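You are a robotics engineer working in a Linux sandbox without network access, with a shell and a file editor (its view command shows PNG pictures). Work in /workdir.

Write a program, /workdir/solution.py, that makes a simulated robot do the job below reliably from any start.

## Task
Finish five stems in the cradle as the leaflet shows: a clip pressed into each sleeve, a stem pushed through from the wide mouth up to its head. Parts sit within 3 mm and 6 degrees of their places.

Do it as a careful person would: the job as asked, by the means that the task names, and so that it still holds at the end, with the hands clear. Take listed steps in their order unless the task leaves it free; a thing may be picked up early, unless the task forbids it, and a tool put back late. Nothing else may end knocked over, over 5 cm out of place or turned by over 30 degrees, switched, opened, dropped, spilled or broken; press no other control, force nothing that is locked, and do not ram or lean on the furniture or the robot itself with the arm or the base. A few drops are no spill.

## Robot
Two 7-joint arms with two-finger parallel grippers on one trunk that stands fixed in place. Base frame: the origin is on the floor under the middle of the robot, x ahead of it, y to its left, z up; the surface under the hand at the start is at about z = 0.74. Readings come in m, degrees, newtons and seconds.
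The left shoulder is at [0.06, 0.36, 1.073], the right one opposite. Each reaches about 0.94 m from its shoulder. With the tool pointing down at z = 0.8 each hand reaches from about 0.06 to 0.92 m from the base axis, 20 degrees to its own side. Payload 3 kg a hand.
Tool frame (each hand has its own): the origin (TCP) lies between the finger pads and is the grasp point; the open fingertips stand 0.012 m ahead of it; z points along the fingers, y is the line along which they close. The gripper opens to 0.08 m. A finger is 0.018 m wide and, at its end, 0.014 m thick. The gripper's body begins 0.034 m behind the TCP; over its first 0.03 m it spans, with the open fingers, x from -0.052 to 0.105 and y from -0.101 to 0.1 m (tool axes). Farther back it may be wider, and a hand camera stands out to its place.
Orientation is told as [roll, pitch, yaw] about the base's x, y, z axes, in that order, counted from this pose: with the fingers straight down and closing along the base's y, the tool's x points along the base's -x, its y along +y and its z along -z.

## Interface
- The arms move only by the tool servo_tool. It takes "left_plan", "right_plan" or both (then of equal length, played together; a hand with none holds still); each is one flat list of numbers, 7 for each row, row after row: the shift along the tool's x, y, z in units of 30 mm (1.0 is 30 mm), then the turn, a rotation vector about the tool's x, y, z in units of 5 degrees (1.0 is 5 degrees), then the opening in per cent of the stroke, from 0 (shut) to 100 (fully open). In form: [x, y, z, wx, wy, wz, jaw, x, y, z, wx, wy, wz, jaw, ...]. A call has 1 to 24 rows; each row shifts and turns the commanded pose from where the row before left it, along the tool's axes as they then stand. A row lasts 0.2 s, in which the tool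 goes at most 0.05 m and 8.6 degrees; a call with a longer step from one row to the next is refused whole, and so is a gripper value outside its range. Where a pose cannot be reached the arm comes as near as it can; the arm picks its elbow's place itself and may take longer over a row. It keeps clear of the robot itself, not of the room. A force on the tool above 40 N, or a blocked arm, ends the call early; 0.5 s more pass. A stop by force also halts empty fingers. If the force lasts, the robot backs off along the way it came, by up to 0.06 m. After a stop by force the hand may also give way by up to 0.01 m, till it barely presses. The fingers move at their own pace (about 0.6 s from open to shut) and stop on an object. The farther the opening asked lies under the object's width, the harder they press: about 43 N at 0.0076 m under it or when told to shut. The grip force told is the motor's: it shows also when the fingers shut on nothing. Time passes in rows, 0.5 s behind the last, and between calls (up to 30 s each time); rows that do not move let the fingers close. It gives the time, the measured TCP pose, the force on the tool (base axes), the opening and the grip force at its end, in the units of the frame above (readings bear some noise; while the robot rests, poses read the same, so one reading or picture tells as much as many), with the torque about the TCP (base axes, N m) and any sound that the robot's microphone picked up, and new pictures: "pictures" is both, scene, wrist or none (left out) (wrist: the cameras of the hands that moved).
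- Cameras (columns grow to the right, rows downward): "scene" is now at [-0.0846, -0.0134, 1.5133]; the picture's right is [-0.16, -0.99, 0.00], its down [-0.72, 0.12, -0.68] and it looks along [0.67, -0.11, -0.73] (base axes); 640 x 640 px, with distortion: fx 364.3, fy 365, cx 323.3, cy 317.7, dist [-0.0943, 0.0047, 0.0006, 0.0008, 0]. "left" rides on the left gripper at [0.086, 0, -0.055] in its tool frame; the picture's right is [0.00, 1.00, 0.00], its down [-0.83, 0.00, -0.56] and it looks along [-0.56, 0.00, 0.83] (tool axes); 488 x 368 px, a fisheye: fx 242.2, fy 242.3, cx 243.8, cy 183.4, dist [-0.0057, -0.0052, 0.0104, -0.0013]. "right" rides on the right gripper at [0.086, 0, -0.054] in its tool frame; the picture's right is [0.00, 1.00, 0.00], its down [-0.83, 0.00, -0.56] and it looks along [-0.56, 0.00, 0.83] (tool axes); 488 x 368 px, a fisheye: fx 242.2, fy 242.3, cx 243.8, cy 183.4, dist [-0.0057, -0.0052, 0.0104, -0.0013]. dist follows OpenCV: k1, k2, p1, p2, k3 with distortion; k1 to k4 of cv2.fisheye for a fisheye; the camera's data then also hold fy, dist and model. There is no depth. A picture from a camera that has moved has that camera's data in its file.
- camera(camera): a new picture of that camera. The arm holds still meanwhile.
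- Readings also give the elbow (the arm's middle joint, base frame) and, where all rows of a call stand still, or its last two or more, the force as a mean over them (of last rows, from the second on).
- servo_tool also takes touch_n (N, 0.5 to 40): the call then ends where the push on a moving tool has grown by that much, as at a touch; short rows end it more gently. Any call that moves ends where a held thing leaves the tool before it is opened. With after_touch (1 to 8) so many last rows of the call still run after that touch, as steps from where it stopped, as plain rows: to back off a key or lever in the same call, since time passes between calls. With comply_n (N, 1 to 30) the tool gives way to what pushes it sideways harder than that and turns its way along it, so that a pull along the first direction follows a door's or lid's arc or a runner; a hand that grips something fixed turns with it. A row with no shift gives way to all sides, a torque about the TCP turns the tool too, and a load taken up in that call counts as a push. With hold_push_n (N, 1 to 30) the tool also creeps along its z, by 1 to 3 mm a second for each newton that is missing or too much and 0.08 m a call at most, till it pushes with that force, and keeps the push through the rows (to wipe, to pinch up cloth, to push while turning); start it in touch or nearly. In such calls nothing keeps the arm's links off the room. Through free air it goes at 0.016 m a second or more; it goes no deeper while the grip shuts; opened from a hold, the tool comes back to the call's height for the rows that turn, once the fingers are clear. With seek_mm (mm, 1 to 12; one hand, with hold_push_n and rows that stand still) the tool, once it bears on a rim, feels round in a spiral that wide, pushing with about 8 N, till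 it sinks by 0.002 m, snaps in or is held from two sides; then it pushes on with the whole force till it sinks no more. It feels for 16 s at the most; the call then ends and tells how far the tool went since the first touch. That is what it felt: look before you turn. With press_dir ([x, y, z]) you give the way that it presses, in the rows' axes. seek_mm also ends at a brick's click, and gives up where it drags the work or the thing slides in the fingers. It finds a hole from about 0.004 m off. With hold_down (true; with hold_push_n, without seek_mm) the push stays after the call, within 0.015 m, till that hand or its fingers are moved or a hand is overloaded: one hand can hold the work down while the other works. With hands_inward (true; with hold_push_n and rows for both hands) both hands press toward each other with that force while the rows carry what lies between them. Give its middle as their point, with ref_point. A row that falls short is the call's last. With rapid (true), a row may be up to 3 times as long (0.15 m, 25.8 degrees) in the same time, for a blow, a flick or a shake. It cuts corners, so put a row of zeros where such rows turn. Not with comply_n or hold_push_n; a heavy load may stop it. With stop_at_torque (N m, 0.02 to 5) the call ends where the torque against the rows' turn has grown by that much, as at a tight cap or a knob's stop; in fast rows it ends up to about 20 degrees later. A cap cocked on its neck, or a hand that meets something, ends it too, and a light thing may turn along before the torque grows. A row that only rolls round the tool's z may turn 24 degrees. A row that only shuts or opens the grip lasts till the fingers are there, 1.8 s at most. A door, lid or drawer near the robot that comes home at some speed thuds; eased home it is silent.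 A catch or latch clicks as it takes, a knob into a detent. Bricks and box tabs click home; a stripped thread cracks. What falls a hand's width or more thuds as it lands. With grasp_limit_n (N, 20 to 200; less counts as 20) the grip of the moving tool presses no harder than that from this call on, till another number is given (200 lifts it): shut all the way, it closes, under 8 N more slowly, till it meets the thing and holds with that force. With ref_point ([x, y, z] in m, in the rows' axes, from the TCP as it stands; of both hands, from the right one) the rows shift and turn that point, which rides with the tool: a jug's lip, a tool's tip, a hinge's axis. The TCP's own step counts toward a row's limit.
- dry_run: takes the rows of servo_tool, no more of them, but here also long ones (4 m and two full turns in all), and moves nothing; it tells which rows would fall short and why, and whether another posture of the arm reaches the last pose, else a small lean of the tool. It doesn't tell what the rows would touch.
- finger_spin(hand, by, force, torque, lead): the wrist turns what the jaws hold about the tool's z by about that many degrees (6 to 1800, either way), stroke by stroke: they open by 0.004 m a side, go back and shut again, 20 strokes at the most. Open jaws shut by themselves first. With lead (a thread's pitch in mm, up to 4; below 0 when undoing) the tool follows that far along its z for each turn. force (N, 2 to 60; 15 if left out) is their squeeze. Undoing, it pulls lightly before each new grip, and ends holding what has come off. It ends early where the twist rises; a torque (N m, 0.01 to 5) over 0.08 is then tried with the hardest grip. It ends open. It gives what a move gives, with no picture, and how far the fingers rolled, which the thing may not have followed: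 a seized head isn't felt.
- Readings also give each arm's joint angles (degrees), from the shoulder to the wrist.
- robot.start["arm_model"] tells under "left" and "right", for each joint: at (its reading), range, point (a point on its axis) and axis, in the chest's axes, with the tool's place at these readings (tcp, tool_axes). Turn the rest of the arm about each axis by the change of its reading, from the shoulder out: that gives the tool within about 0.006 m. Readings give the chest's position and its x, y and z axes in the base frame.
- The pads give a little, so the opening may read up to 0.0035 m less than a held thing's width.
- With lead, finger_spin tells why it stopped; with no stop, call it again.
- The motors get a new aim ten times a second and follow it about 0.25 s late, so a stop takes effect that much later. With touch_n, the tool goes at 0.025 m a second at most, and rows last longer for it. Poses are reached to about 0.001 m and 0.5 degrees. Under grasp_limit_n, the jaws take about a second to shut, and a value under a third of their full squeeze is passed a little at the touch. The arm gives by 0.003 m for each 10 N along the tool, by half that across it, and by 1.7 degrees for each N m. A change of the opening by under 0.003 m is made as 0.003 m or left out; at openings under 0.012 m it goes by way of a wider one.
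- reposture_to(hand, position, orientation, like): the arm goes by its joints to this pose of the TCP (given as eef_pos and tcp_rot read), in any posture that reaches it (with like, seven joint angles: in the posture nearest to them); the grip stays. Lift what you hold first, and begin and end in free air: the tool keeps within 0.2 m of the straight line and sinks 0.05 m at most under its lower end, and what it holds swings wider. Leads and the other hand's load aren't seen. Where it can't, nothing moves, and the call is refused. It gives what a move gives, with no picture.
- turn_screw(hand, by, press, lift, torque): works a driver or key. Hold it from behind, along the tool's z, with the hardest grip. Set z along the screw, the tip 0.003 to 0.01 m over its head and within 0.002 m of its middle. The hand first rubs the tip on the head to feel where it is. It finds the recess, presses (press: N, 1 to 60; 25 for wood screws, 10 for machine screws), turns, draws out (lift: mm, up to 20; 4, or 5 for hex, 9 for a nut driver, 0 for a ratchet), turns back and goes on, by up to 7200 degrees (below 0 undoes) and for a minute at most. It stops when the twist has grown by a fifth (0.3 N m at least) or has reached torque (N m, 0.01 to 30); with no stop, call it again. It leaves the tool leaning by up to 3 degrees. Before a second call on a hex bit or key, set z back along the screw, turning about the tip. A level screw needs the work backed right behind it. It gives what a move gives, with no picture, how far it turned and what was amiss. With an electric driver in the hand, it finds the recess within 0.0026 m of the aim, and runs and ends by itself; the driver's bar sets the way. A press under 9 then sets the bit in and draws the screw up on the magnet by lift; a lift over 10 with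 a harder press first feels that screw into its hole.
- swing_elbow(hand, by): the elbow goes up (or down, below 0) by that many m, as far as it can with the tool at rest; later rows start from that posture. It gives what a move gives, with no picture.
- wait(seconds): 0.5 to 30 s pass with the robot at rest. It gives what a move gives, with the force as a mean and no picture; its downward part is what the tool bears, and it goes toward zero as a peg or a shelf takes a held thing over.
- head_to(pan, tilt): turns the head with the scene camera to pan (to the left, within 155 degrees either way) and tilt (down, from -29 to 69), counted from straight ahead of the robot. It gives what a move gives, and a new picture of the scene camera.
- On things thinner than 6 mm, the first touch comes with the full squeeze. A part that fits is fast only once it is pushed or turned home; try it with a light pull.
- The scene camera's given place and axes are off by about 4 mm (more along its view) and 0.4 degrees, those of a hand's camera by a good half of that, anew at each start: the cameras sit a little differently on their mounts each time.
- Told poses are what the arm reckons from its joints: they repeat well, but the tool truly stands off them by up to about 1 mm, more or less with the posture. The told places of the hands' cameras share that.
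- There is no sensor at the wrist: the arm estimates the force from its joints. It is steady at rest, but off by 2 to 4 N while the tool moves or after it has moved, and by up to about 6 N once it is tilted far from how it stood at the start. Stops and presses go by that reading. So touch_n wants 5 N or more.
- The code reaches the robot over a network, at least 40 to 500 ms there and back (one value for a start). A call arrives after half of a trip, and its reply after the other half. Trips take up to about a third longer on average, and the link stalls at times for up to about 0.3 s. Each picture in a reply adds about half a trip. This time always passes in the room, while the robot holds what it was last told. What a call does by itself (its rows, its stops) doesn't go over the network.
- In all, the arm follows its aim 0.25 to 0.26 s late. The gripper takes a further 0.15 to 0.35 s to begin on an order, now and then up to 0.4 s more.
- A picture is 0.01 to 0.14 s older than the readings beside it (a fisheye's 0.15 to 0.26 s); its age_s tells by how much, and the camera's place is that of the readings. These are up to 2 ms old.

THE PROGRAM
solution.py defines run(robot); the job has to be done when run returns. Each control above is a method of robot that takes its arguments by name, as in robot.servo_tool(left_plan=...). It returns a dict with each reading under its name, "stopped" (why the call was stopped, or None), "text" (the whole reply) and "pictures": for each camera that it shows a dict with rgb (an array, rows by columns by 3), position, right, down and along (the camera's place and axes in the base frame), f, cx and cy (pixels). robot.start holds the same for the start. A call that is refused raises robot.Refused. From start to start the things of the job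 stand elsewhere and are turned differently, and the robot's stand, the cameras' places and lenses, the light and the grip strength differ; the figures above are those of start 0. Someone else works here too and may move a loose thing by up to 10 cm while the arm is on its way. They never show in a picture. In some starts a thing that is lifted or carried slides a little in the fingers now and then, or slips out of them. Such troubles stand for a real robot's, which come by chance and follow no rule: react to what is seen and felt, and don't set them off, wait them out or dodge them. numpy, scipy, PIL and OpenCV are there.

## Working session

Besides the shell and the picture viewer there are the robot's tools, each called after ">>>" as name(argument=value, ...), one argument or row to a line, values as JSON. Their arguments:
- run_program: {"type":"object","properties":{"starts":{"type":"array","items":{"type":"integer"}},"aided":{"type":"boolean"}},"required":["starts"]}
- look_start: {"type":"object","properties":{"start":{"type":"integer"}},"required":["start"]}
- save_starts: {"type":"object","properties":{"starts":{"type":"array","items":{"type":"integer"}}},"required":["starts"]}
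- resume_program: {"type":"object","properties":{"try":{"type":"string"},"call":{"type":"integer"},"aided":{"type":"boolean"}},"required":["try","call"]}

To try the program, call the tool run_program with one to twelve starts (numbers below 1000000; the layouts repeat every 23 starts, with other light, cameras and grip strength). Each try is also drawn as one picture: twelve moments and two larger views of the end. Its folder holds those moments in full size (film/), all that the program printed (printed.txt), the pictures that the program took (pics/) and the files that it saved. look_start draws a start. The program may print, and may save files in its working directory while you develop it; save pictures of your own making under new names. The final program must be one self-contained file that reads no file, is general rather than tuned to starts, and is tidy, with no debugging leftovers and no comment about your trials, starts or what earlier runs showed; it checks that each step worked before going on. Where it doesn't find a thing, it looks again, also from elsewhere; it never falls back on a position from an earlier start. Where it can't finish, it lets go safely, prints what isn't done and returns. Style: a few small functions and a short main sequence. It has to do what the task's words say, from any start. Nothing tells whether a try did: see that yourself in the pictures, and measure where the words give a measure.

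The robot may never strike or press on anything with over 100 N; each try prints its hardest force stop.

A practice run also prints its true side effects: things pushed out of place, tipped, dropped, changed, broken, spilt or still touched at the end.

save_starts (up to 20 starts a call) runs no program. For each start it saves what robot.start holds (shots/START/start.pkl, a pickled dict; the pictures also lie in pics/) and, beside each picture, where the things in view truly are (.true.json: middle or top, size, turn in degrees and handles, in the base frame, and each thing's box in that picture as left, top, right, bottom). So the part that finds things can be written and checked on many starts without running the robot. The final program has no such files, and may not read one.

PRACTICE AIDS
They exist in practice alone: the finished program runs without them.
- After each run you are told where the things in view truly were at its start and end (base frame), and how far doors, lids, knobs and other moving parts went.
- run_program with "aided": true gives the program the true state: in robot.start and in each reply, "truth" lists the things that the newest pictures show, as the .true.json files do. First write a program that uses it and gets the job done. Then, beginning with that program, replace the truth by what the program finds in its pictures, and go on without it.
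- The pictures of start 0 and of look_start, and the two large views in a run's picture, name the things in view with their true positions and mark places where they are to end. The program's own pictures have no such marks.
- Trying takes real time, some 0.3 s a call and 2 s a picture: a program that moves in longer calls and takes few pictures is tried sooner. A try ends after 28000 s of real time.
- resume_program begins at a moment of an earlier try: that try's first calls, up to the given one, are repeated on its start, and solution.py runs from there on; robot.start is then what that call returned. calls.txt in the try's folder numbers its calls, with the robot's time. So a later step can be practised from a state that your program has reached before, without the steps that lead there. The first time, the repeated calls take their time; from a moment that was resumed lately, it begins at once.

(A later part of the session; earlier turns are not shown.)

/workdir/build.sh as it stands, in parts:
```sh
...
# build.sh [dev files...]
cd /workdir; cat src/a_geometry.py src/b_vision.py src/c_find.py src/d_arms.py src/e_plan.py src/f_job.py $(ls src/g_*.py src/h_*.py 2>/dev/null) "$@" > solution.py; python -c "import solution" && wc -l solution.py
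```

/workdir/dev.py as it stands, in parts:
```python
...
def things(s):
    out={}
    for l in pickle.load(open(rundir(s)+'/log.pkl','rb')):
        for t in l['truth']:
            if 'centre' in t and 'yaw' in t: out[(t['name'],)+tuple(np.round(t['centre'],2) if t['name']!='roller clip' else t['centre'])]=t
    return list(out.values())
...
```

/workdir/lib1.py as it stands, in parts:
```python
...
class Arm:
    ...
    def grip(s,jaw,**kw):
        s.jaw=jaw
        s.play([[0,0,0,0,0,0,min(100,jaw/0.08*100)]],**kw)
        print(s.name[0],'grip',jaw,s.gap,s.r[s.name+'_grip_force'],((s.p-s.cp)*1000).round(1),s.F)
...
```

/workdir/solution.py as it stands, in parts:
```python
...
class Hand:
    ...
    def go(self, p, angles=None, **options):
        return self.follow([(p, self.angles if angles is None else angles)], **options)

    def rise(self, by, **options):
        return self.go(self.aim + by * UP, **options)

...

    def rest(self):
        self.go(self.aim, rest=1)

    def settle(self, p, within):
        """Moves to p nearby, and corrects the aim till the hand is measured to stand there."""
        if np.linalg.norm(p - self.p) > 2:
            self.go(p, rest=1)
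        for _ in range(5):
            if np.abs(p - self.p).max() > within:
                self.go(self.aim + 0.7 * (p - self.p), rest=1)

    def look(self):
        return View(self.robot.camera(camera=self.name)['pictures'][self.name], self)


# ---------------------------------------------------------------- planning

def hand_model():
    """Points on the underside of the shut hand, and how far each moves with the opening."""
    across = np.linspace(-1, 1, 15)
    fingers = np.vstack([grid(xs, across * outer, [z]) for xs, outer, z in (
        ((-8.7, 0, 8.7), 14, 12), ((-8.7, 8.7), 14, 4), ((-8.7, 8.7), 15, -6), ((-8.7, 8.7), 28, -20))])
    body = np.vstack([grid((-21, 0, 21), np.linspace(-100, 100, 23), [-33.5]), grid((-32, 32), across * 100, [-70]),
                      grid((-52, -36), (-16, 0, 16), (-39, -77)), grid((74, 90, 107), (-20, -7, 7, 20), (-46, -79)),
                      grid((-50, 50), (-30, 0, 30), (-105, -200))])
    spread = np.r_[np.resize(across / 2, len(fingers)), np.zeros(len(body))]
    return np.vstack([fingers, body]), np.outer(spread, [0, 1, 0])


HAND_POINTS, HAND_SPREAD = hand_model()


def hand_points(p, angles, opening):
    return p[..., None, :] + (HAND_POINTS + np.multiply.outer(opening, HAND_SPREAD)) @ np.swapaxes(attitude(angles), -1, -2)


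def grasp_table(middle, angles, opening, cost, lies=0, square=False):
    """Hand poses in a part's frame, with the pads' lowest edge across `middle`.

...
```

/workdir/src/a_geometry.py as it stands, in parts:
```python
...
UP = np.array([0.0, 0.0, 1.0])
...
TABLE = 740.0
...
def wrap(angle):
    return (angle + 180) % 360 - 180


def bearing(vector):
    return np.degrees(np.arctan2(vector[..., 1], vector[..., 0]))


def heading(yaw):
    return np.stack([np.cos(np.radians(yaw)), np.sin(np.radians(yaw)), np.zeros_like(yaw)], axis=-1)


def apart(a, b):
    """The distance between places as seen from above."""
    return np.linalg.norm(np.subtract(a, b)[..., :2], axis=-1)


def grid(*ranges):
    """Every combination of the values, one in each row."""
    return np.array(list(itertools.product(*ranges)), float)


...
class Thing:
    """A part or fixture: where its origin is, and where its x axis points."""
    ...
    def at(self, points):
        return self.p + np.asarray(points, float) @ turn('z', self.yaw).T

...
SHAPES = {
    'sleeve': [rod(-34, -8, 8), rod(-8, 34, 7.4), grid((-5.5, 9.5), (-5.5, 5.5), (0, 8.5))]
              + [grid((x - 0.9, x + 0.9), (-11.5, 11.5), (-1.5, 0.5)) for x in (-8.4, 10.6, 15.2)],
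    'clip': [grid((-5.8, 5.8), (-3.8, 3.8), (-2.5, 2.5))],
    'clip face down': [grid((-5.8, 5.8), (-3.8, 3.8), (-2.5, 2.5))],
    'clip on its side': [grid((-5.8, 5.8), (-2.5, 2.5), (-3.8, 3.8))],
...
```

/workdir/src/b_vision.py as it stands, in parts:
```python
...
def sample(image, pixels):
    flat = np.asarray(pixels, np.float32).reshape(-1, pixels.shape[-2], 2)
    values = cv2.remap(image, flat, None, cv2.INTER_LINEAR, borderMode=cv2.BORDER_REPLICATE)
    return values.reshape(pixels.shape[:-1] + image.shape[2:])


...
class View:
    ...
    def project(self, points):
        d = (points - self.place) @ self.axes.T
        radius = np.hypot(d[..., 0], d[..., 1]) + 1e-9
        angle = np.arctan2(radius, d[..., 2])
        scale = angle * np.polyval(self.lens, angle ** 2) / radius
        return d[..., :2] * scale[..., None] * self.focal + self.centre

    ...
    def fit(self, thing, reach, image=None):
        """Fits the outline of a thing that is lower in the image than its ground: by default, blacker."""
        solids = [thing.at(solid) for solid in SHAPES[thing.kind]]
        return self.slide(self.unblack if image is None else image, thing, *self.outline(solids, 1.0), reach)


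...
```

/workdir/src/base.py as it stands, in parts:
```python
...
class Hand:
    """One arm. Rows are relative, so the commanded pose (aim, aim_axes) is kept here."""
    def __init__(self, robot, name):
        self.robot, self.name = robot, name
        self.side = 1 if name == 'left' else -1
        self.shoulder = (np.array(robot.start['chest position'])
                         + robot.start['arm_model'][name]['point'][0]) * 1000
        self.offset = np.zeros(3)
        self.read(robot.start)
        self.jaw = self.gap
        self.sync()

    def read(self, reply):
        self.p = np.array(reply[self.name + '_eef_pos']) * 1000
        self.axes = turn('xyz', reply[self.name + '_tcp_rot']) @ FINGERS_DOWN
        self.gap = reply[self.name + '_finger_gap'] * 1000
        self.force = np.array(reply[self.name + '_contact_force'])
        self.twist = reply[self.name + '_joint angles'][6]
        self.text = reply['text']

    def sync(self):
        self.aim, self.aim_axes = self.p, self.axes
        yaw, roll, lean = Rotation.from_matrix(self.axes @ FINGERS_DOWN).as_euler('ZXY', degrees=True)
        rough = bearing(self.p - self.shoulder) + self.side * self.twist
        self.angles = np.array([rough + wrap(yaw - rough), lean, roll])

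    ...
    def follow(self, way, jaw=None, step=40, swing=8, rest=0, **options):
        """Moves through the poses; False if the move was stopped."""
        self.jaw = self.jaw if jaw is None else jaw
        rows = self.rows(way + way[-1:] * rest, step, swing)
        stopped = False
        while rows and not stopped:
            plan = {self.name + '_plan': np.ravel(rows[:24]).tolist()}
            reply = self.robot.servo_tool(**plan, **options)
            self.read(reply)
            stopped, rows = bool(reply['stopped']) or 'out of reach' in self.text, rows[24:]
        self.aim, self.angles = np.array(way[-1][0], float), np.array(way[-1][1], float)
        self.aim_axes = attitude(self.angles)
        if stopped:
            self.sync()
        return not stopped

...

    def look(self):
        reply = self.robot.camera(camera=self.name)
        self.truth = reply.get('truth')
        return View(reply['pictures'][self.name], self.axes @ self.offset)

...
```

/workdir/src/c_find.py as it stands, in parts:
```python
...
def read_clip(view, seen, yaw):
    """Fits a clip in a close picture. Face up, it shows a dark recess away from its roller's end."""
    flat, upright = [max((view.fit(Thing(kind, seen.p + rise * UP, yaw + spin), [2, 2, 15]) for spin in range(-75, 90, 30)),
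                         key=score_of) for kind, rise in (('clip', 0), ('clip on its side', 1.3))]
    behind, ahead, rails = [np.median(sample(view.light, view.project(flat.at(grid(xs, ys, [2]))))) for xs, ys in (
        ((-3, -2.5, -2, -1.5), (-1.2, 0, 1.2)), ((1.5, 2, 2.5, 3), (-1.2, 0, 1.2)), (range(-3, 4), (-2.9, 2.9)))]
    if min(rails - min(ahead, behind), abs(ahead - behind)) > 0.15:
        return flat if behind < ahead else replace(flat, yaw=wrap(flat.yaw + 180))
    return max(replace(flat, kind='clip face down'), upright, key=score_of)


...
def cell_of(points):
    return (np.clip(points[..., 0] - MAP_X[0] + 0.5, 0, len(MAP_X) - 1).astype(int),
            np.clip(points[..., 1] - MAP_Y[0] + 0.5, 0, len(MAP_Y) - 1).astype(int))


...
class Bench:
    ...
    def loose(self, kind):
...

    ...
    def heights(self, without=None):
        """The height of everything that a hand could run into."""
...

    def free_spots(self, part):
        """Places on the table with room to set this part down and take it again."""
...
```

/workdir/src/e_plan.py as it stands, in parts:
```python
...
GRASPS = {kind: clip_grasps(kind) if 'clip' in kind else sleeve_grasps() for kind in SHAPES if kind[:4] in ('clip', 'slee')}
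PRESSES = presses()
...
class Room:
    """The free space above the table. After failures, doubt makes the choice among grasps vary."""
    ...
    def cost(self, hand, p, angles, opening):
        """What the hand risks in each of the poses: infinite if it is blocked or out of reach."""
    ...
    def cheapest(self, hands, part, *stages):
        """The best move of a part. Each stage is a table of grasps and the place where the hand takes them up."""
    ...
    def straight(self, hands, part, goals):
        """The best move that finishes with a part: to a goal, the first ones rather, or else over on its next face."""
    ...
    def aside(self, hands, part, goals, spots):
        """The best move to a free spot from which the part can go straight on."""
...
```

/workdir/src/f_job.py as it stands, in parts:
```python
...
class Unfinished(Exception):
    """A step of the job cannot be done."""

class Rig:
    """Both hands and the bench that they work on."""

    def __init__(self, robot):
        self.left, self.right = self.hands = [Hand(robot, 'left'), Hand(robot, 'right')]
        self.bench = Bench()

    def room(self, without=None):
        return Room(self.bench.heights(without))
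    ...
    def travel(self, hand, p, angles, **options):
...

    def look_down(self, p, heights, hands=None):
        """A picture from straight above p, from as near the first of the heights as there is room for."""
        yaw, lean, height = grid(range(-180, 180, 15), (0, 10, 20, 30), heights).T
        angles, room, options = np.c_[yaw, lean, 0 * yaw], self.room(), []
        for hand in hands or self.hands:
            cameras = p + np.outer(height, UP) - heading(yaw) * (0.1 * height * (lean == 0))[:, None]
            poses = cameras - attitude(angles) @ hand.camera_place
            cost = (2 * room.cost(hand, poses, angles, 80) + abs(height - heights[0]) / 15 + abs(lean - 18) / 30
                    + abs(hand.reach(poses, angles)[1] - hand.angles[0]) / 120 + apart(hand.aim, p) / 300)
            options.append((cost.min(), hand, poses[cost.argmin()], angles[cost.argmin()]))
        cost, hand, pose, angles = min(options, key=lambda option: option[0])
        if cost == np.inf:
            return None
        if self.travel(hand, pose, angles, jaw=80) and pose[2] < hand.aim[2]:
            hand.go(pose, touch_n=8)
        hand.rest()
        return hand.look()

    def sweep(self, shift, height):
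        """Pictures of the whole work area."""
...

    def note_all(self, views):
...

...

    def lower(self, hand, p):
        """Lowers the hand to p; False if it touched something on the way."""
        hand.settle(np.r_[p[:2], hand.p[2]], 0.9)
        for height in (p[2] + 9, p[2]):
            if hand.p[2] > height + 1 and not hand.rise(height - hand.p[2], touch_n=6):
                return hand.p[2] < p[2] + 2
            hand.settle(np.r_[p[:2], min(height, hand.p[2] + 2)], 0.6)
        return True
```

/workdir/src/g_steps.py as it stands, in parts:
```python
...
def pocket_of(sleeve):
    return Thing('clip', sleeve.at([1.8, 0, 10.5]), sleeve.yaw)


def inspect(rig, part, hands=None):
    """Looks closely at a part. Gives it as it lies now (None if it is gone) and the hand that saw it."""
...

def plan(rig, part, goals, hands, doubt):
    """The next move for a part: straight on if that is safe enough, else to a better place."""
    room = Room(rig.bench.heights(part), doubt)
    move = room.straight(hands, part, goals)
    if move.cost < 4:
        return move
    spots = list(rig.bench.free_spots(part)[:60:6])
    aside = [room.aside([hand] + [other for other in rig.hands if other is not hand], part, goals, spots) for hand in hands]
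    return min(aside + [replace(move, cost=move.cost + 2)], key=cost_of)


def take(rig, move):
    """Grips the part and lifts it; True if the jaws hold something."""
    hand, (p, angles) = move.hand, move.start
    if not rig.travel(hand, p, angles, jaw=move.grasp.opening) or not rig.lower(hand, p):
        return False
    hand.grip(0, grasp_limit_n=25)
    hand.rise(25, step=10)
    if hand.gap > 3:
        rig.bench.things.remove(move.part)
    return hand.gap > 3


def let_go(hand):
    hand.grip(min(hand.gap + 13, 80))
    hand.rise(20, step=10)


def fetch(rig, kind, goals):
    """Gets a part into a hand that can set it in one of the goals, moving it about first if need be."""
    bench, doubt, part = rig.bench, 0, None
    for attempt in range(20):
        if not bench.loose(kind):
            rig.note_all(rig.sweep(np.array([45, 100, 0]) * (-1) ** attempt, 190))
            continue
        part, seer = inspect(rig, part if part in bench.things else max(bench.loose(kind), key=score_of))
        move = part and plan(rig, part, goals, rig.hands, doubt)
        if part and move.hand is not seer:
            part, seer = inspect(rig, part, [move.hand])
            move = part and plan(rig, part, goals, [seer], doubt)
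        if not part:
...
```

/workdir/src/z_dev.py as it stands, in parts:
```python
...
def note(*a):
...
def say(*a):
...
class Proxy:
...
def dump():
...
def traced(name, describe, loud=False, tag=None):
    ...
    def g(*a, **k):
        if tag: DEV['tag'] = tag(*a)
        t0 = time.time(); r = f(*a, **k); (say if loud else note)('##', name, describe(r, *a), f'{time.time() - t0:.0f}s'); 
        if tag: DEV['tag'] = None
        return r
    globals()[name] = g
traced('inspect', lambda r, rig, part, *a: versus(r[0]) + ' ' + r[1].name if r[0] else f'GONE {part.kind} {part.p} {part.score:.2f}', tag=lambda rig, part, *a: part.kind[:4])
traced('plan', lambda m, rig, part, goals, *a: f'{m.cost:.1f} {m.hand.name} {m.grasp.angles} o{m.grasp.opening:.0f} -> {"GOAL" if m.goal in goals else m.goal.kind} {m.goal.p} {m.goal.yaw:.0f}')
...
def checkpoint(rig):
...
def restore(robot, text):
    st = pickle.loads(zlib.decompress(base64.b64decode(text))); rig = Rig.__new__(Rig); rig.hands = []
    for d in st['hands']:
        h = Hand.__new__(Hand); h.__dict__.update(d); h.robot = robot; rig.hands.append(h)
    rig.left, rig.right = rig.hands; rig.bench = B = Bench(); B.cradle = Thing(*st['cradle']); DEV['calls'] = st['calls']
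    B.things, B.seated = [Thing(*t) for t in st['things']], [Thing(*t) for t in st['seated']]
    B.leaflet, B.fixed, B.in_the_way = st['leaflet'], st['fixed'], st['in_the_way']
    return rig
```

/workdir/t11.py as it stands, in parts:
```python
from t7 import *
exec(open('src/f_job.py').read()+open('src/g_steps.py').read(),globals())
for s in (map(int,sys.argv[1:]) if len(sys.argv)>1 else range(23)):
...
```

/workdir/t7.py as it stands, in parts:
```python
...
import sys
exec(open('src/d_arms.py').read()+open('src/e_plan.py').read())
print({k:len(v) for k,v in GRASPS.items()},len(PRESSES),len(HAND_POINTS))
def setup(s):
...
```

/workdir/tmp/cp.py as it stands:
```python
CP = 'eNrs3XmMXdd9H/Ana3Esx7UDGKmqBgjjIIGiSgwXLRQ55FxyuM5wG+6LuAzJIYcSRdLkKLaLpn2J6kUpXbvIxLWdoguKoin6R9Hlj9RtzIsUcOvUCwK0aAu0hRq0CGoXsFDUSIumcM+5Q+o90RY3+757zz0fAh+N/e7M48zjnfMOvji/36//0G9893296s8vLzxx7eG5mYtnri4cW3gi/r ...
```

View /workdir/tmp/m.png

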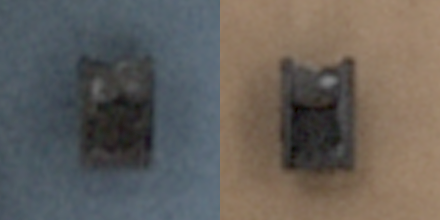

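```bash
cd /workdir && python - <<'EOF'
s=open('src/c_find.py').read()
s=s.replace("""    if min(rails - min(ahead, behind), abs(ahead - behind)) > 0.15:
""","""    if abs(np.median(sample(view.warmth, view.project(flat.at(grid(range(-4, 5), (-2, 0, 2), [2]))))) - 0.1) > 0.27:
        return replace(flat, score=0)
    if min(rails - min(ahead, behind), abs(ahead - behind)) > 0.15:
""")
open('src/c_find.py','w').write(s)

s=open('src/d_arms.py').read()
s=s.replace("""        self.text = reply['text']
""","""        self.snaps += reply['text'].count('snap')
""").replace("""        self.read(robot.start)
""","""        self.snaps = 0
        self.read(robot.start)
""").replace("'out of reach' in self.text","'out of reach' in reply['text']")
a=s.index('    def settle('); b=s.index('    def look(')
s=s[:a]+'''    def settle(self, p, within):
        """Moves to p nearby, and corrects the aim till the hand is measured to stand there."""
        if np.linalg.norm(p - self.p) > 2:
            self.go(p, rest=1)
        for _ in range(4):
            if np.abs(p - self.p).max() < within or not self.go(self.aim + 0.7 * (p - self.p), rest=1):
                break

    def lower(self, p):
        """Lowers the hand to p; False if it touched something on the way."""
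        self.settle(np.r_[p[:2], self.p[2]], 0.9)
        for height in (p[2] + 9, p[2]):
            if self.p[2] > height + 1 and not self.rise(height - self.p[2], touch_n=6):
                return self.p[2] < p[2] + 2
            self.settle(np.r_[p[:2], min(height, self.p[2] + 2)], 0.7)
        return True

    def press(self):
        """Presses down with a growing force till something snaps, and eases off again."""
        start, aim, snaps = self.p, self.aim, self.snaps
        down = 0.15 * heading(bearing(self.shoulder - start)) - UP
        for depth in (5, 3, 3, 3, 3):
            if self.snaps == snaps:
                self.go(self.aim + depth * down + (start - self.p) * [0.6, 0.6, 0], step=1.7)
        self.go(aim, step=5, rest=1)
        return self.snaps > snaps

    def let_go(self):
        self.grip(min(self.gap + 13, 80))
        self.rise(20, step=10)

    def holds(self):
        return self.jaw == 0 and self.gap > 3

'''+s[b:]
open('src/d_arms.py','w').write(s)

s=open('src/f_job.py').read()
s=s[:s.index('    def lower(')].rstrip()+'\n'
s=s.replace('''class Rig:''','''class Mishap(Exception):
    """A part was lost on the way, or would not go in."""


class Rig:''')
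s=s.replace('''    def look_down(''','''    def carry(self, hand, p, angles):
        if not self.travel(hand, p, angles) or not hand.holds():
            raise Mishap

    def look_down(''')
open('src/f_job.py','w').write(s)

s=open('src/e_plan.py').read()
s+='''
    def drag(self, hands, part):
        """The best way to slide a clip under a fingertip to where it can be gripped."""
        top, plain = SHAPES[part.kind][0][:, 2].max() * UP, GRASPS[part.kind][GRASPS[part.kind].cost < 1.5]
        moves = []
        for length, way in grid((20, 35, 50, 75, 100), range(0, 360, 15)):
            path = part.p + np.outer(np.linspace(0, length, 13), heading(way))
            floor = self.maps[1][cell_of(path)]
            goal = replace(part, p=np.r_[path[-1, :2], floor[-1]] + top)
            if floor[2:].max() < part.p[2]:
                onward = self.cheapest(hands, goal, (plain, goal)).cost + length / 30 + (part.p[2] - goal.p[2]) / 4
                if onward < min([9] + [move.cost for move in moves]):
                    move = self.cheapest(hands, part, *[(PRESSES, replace(part, p=p + top)) for p in path[::4]])
                    moves.append(replace(move, cost=move.cost + onward, goal=goal))
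        return moves
'''
open('src/e_plan.py','w').write(s)

s=open('src/g_steps.py').read()
a=s.index('def plan(')
s=s[:a]+'''def plan(rig, part, goals, hands, doubt):
    """The next move for a part: straight on if that is safe enough, else to a better place."""
    room = Room(rig.bench.heights(part), doubt)
    move = room.straight(hands, part, goals)
    if move.cost < 4:
        return move
    spots = rig.bench.free_spots(part)[:60:6]
    moves = [room.aside(sorted(rig.hands, key=lambda other: other is not hand), part, goals, spots) for hand in hands]
    move = min(moves + [replace(move, cost=move.cost + 2)], key=cost_of)
    if part.kind != 'sleeve' and move.cost > 9 - doubt:
        return min([replace(move, cost=move.cost + 3 + doubt)] + room.drag(hands, part), key=cost_of)
    return move


def take(rig, move):
    """Grips the part and lifts it; True if the jaws hold it."""
    hand, (p, angles) = move.hand, move.start
    if not rig.travel(hand, p, angles, jaw=move.grasp.opening) or not hand.lower(p):
        return False
    hand.grip(0, grasp_limit_n=30)
    move.end[0][2] += hand.p[2] - p[2]
    hand.rise(25, step=10)
    if hand.holds():
        rig.bench.things.remove(move.part)
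    return hand.holds()


def drag(rig, move):
    """Slides the part under the shut fingers' tip."""
    hand, (p, angles) = move.hand, move.start
    if rig.travel(hand, p, angles, jaw=0) and hand.lower(p):
        hand.rise(-3, step=1.5)
        hand.go(hand.aim + move.end[0] - p, step=4, rest=1)
        rig.bench.things.remove(move.part)
        rig.bench.note([move.goal])
    hand.rise(20, step=10)


def set_down(rig, move):
    rig.carry(move.hand, *move.end)
    move.hand.lower(move.end[0])
    move.hand.let_go()
    rig.bench.note([move.goal])


def fetch(rig, kind, goals):
    """Gets a part into a hand that can set it in one of the goals, moving it about first if need be."""
    bench, doubt, part = rig.bench, 0, None
    for attempt in range(20):
        if not bench.loose(kind):
            rig.note_all(rig.sweep(np.array([45, 100, 0]) * (-1) ** attempt, 190))
            continue
        part, seer = inspect(rig, part if part in bench.things else max(bench.loose(kind), key=score_of))
        move = part and plan(rig, part, goals, rig.hands, doubt)
        if part and move.hand is not seer and move.cost < np.inf:
            part, seer = inspect(rig, part, [move.hand])
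            move = part and plan(rig, part, goals, [seer], doubt)
        if not part:
            continue
        if move.cost < np.inf and move.grasp.opening == 0:
            drag(rig, move)
        elif move.cost == np.inf or not take(rig, move):
            doubt, part.score = doubt + 1, part.score / 2
        elif move.goal in goals:
            return move
        else:
            set_down(rig, move)
        part = move.goal
    raise Unfinished(f'no {kind} could be taken')


def in_hand(view, move):
    """The held part as the picture shows it; the jaws have centred it, so it can only be off to their side."""
    held = replace(move.goal, p=move.goal.p + view.tcp - move.end[0])
    return view.fit(held, [0, 5, 0])


def seat_sleeve(rig, seats):
    """Sets a sleeve in one of the empty seats; gives that seat once it is seen to lie there properly."""
    move = fetch(rig, 'sleeve', seats)
    hand, seat = move.hand, move.goal
    rig.carry(hand, *move.end)
    view = hand.look()
    hand.lower(view.tcp + seat.p - in_hand(view, move).p)
    hand.let_go()
    sleeve = hand.look().fit(seat, [5, 5, 6])
    if sleeve.score < 0.45 or apart(sleeve.p, seat.p) > 3 or abs(wrap(sleeve.yaw - seat.yaw)) > 4:
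        raise Mishap
    rig.bench.seated.append(sleeve)
    return seat


def press_clip(rig, pockets):
    """Presses a clip into one of the empty pockets; gives that pocket once the clip has snapped in."""
    move = fetch(rig, 'clip', pockets)
    hand, (p, angles) = move.hand, move.end
    rig.carry(hand, p + heading(angles[0]) * (22 - 29 * np.tan(np.radians(53 - angles[1]))), angles)
    view = hand.look()
    sleeve = min(rig.bench.seated, key=lambda sleeve: apart(sleeve.p, move.goal.p))
    pocket, held = pocket_of(view.fit(sleeve, [3, 3, 2])), in_hand(view, move)
    for target in pocket.at([(0, 0, 0), (0, -1, 0), (0, 1, 0), (1.3, 0, 0), (-1.3, 0, 0)]):
        hand.settle(view.tcp + target - held.p + 3 * UP, 0.45)
        hand.rise(-3, step=1.5)
        if hand.press():
            hand.let_go()
            rig.bench.seated.append(pocket)
            return move.goal
        hand.rise(3)
    raise Mishap


def recover(rig):
    """Lays down what a hand still holds, and looks round for what was laid down or lost."""
    hand = min(rig.hands, key=lambda hand: hand.p[2])
    if hand.holds():
        size = 'sleeve' if hand.gap > 13 else 'clip'
        spots = rig.bench.free_spots(Thing(size, hand.p, 0)) + 16 * UP
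        costs = rig.room().cost(hand, spots, np.tile(hand.angles, (len(spots), 1)), 80)
        spot = spots[np.argmin(costs + np.arange(len(spots)) / 50)]
        if rig.travel(hand, spot, hand.angles):
            hand.lower(spot - 12 * UP)
        hand.let_go()
    rig.note_all(filter(None, [rig.look_down(np.r_[hand.p[:2], TABLE], [190, 230, 270])]))


def fill(rig, places, step, name):
    """Repeats a step till every place is filled."""
    empty = list(places)
    for _ in range(len(places) + 8):
        try:
            empty.remove(step(rig, empty))
        except Mishap:
            recover(rig)
        if not empty:
            return
    raise Unfinished(f'{len(empty)} {name} not in place')
'''
s=s.replace("sleeve.at([1.8, 0, 10.5])","sleeve.at([1.9, 0, 10.5])")
open('src/g_steps.py','w').write(s)
s=open('src/d_arms.py').read()
s=s.replace("""    def rest(self):
        self.go(self.aim, rest=1)

""","").replace("""    def look(self):
""","""    def look(self):
        self.go(self.aim, rest=1)
""")
open('src/d_arms.py','w').write(s)
s=open('src/f_job.py').read()
s=s.replace("        hand.rest()\n","")
open('src/f_job.py','w').write(s)
s=open('src/z_dev.py').read()
s=s.replace("""        t0 = time.time(); r = f(*a, **k); (say if loud else note)('##', name, describe(r, *a), f'{time.time() - t0:.0f}s'); 
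""","""        t0 = time.time()
        try: r = f(*a, **k)
        except Mishap: say('## MISHAP in', name); raise
        (say if loud else note)('##', name, describe(r, *a), f'{time.time() - t0:.0f}s')
""").replace("h = Hand.__new__(Hand); h.__dict__.update(d)","h = Hand.__new__(Hand); h.snaps = 0; h.__dict__.update(d)")
s+='''
_press = Hand.press
def _logged_press(self):
    p0 = self.p; r = _press(self); note('## press', r, p0); return r
Hand.press = _logged_press
traced('drag', lambda r, rig, m: '')
'''
open('src/z_dev.py','w').write(s)
EOF
cat > src/x3.py <<'EOF'

def run(robot):
    robot = Proxy(robot)
    try:
        rig = restore(robot, CP); B = rig.bench
        for k in rig.hands: k.read(robot.start); k.sync()
        fill(rig, [pocket_of(s) for s in sorted(B.seated, key=lambda s: -s.p[0])], press_clip, 'clips'); checkpoint(rig)
        rig.look_down(B.cradle.p, [170, 200])
    finally:
        dump()
EOF
./build.sh src/z_dev.py tmp/cp.py src/x3.py; python t11.py 6 10 15; python - <<'EOF'
import sys; sys.path.insert(0,'/workdir')
from t7 import *
exec(open('src/f_job.py').read()+open('src/g_steps.py').read(),globals())
for s in (6,10,15):
    H,B0,fixed,sl,cl,seats=setup(s); rig=types.SimpleNamespace(bench=B0,hands=H); B0.things=fixed+cl; B0.seated=seats
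    for p in cl:
        t0=time.time(); m=plan(rig,p,[pocket_of(x) for x in B0.seats()],H,0)
        if m.grasp.opening==0: print(s,p.p,m.cost,m.hand.name,m.start[1],m.goal.p,time.time()-t0)
EOF
```

```text
1091 solution.py
{'sleeve': 240, 'clip': 12480, 'clip face down': 12480, 'clip on its side': 12480} 1008 282
 6 | G0l0.1 G0l0.1 G2l0.1 Al0.2>G0l0.1 Al0.2>G0l0.1 | Al0.9>G4l0.1 G0l0.1 Ar13.2>A G0l0.1 Al4.7>G0l1.3 3s
10 | G1l0.5 G1l0.1 G1l0.1 G1l0.1 Al0.2>G0r0.1 | G0r0.1 G0l0.3 Ar0.9>G0r0.1 Al0.1>G0r0.1 Al7.4>A 3s
15 | G0l0.1 Al1.5>G0l0.1 G2l0.1 G0l0.4 Al0.2>G0r0.1 | G0l0.5 G0l0.5 Al0.1>G0r0.1 G0l0.1 Al6.9>G0l0.1 2s
{'sleeve': 240, 'clip': 12480, 'clip face down': 12480, 'clip on its side': 12480} 1008 282
6 [881.  -51.  742.5] 13.216666666666667 right [193.  40.  -8.] [ 794.4 -101.   742.5] 0.4766106605529785
6 [852.   86.  750.5] 4.7333333333333325 left [171.  20.   0.] [846.8 105.3 750.5] 0.4186112880706787
10 [881.   75.  750.5] 7.433333333333334 left [177.  30.   0.] [868.1 123.3 742.5] 0.43428659439086914
```

>>> resume_program(
  try="runs/022_start3",
  call=210,
  aided=true,
)

```text
start 3: the program ran to its end; ended at 714 s after 198 calls; force stops 0; side effects: none; picture: runs/026_start3/film.png
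truly, at the start (base frame, m): bare sleeve middle [0.741, 0.37, 0.748], turned -170.0 degrees; bare stem middle [0.741, -0.073, 0.755], turned -9.0 degrees; bare sleeve middle [0.606, 0.259, 0.748], turned 20.0 degrees; bare stem middle [0.733, -0.108, 0.755], turned -11.0 degrees; bare sleeve middle [0.669, 0.428, 0.748], turned -99.0 degrees; bare stem middle [0.726, -0.143, 0.755], turned -12.0 degrees; bare sleeve middle [0.652, 0.321, 0.748], turned 165.0 degrees; bare stem middle [0.719, -0.178, 0.755], turned -13.0 degrees; bare sleeve middle [0.79, 0.259, 0.748], turned 165.0 degrees; bare stem middle [0.712, -0.213, 0.755], turned -15.0 degrees; tied white cord middle [0.57, -0.086, 0.745]; tied white cord middle [0.562, -0.121, 0.744]; tied white cord middle [0.577, -0.055, 0.745]; tied white cord middle [0.554, -0.155, 0.743]; tied white cord middle [0.547, -0.186, 0.742]; clip bar middle [0.597, 0.083, 0.746], turned -90.0 degrees
truly, at the end (base frame, m): bare sleeve middle [0.725, 0.034, 0.776], turned 90.0 degrees; bare stem middle [0.741, -0.073, 0.755], turned -9.0 degrees; bare sleeve middle [0.68, 0.033, 0.776], turned 90.0 degrees; bare stem middle [0.734, -0.107, 0.755], turned -10.0 degrees; bare sleeve middle [0.77, 0.034, 0.776], turned 90.0 degrees; bare stem middle [0.726, -0.143, 0.755], turned -12.0 degrees; bare sleeve middle [0.86, 0.034, 0.776], turned 90.0 degrees; bare stem middle [0.719, -0.178, 0.755], turned -13.0 degrees; bare sleeve middle [0.815, 0.034, 0.776], turned 90.0 degrees; bare stem middle [0.712, -0.213, 0.755], turned -15.0 degrees; roller clip middle [0.86, 0.036, 0.784], turned 90.0 degrees; roller clip middle [0.815, 0.036, 0.784], turned 90.0 degrees; roller clip middle [0.77, 0.036, 0.784], turned 90.0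 degrees; roller clip middle [0.725, 0.036, 0.784], turned 90.0 degrees; roller clip middle [0.68, 0.035, 0.784], turned 90.0 degrees; clip bar middle [0.597, 0.083, 0.746], turned -90.0 degrees
truly, parts that move: white tip turns from 0 (shut) to 90 (open) degrees: 4 at the start, 4 to 4 on the way, 4 at the end; white tip turns from 0 (shut) to 90 (open) degrees: 4 at the start, 4 to 4 on the way, 4 at the end; white tip turns from 0 (shut) to 90 (open) degrees: -7 at the start, -7 to -7 on the way, -7 at the end; white tip turns from 0 (shut) to 90 (open) degrees: 3 at the start, 3 to 3 on the way, 3 at the end; flat brown box lid flap turns from 90 (shut) to 0 (open) degrees: 0 at the start, 0 to 0 on the way, 0 at the end
[329] ## MISHAP in press_clip
```

```bash
cd /workdir && d=$(ls -d runs/* | tail -1); grep "##\|heard" $d/notes.txt | cut -c1-150
```

```text
[214] ## inspect clip [737.1 126.4 750.5] -12 s0.50 err [ 0.1 -0.6  0.5] -0 left 9s
[214] ## plan 1.3 left [90. 25.  0.] o19 -> GOAL [860.   34.9 785.5] 90 0s
[221] ## take True gap 10.4 21s
[225] ## in_hand clip [851.   35.8 803.3] 90 s0.81 err [-1.   0.8  0.3] -1 shift [0. 0. 0.] 0s
[233] l 2 [860.6  35.4 799.2] [  0.2  25.5 179.9] F [-1.3  0.7 15.1] gap 10.4   ['heard: snap']
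[234] ## press True [860.   35.6 800.2]
[236] ## press_clip snap [860.   34.9 785.5] 77s
[240] ## inspect clip [806.8  94.3 750.5] 152 s0.49 err [-1.2  0.3  0.5] 1 left 8s
[240] ## plan 3.1 left [90. 20.  0.] o19 -> GOAL [815.   34.9 785.5] 90 0s
[246] ## take True gap 10.4 15s
[249] ## in_hand clip [810.   35.8 804.3] 90 s0.81 err [-1.  -0.2  0.3] 0 shift [ 0.  -0.7  0. ] 0s
[257] l 2 [815.2  35.4 798.6] [   0.3   20.8 -179.8] F [ 2.  -0.8 21.8] gap 10.4   ['heard: snap']
[258] ## press True [814.1  36.2 800. ]
[260] ## press_clip snap [815.   34.9 785.5] 60s
[264] ## inspect clip [634.6 209.7 742.5] -71 s0.57 err [-1.4 -0.3  0.5] -3 left 11s
[264] ## plan 0.5 left [90. 20.  0.] o19 -> GOAL [770.   34.9 785.5] 90 0s
[271] ## take True gap 10.4 18s
[275] ## in_hand clip [763.7  35.2 803.7] 90 s0.54 err [-1.3  0.2 -0.3] -2 shift [-0.  1. -0.] 0s
[284] ## press False [770.4  35.9 800.2]
[293] ## press False [771.4  35.6 800.4]
[305] ## press False [769.7  35.7 800.3]
[317] ## press False [770.5  37.4 800. ]
[328] ## press False [770.6  34.3 800.1]
[329] ## MISHAP in press_clip
[342] ## inspect clip [625.6 233.5 742.5] 92 s0.61 err [-1.4  0.5  0.5] 1 left 11s
[342] ## plan 0.1 left [90. 20.  0.] o19 -> GOAL [770.   34.9 785.5] 90 0s
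[347] ## take True gap 10.4 12s
[350] ## in_hand clip [765.2  35.9 801.9] 90 s0.79 err [-1.8 -0.1 -0.1] 0 shift [0.  0.1 0. ] 0s
[356] l 2 [771.1  35.3 798.7] [   0.3   20.6 -180. ] F [-0.5 -0.5 13.7] gap 10.4   ['heard: snap']
[357] ## press True [770.8  35.6 800. ]
[359] ## press_clip snap [770.   34.9 785.5] 50s
[363] ## inspect clip [553.5 -68.9 742.5] -82 s0.61 err [-1.5  0.1  0.5] -2 left 11s
[363] ## plan 0.1 left [90. 20.  0.] o19 -> GOAL [725.   34.9 785.5] 90 0s
[369] ## take True gap 10.4 18s
[373] ## in_hand clip [719.8  35.2 801.8] 90 s0.78 err [-1.2  0.2  0.8] 0 shift [-0.   0.9  0. ] 0s
[379] l 2 [727.4  35.7 799. ] [   0.4   20.8 -179.9] F [ 3.6  0.9 15.6] gap 10.4   ['heard: snap']
[380] ## press True [726.4  35.7 800.8]
[382] ## press_clip snap [725.   34.9 785.5] 68s
[386] ## inspect clip [605.1 -64.4 742.5] 146 s0.57 err [-0.9 -0.4  0.5] -3 left 11s
[386] ## plan 0.5 left [-90.  20.   0.] o19 -> GOAL [680.   34.9 785.5] 90 0s
[392] ## take True gap 10.4 26s
[395] ## in_hand clip [683.8  34.9 800.9] 90 s0.74 err [-0.2 -0.1 -0.1] -1 shift [ 0.  -0.8  0. ] 0s
[402] l 2 [677.   35.6 798.7] [-0.2 19.5  0.1] F [-0.6 -1.3 15.5] gap 10.4   ['heard: snap']
[403] ## press True [676.9  35.9 800. ]
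[405] ## press_clip snap [680.   34.9 785.5] 71s
```

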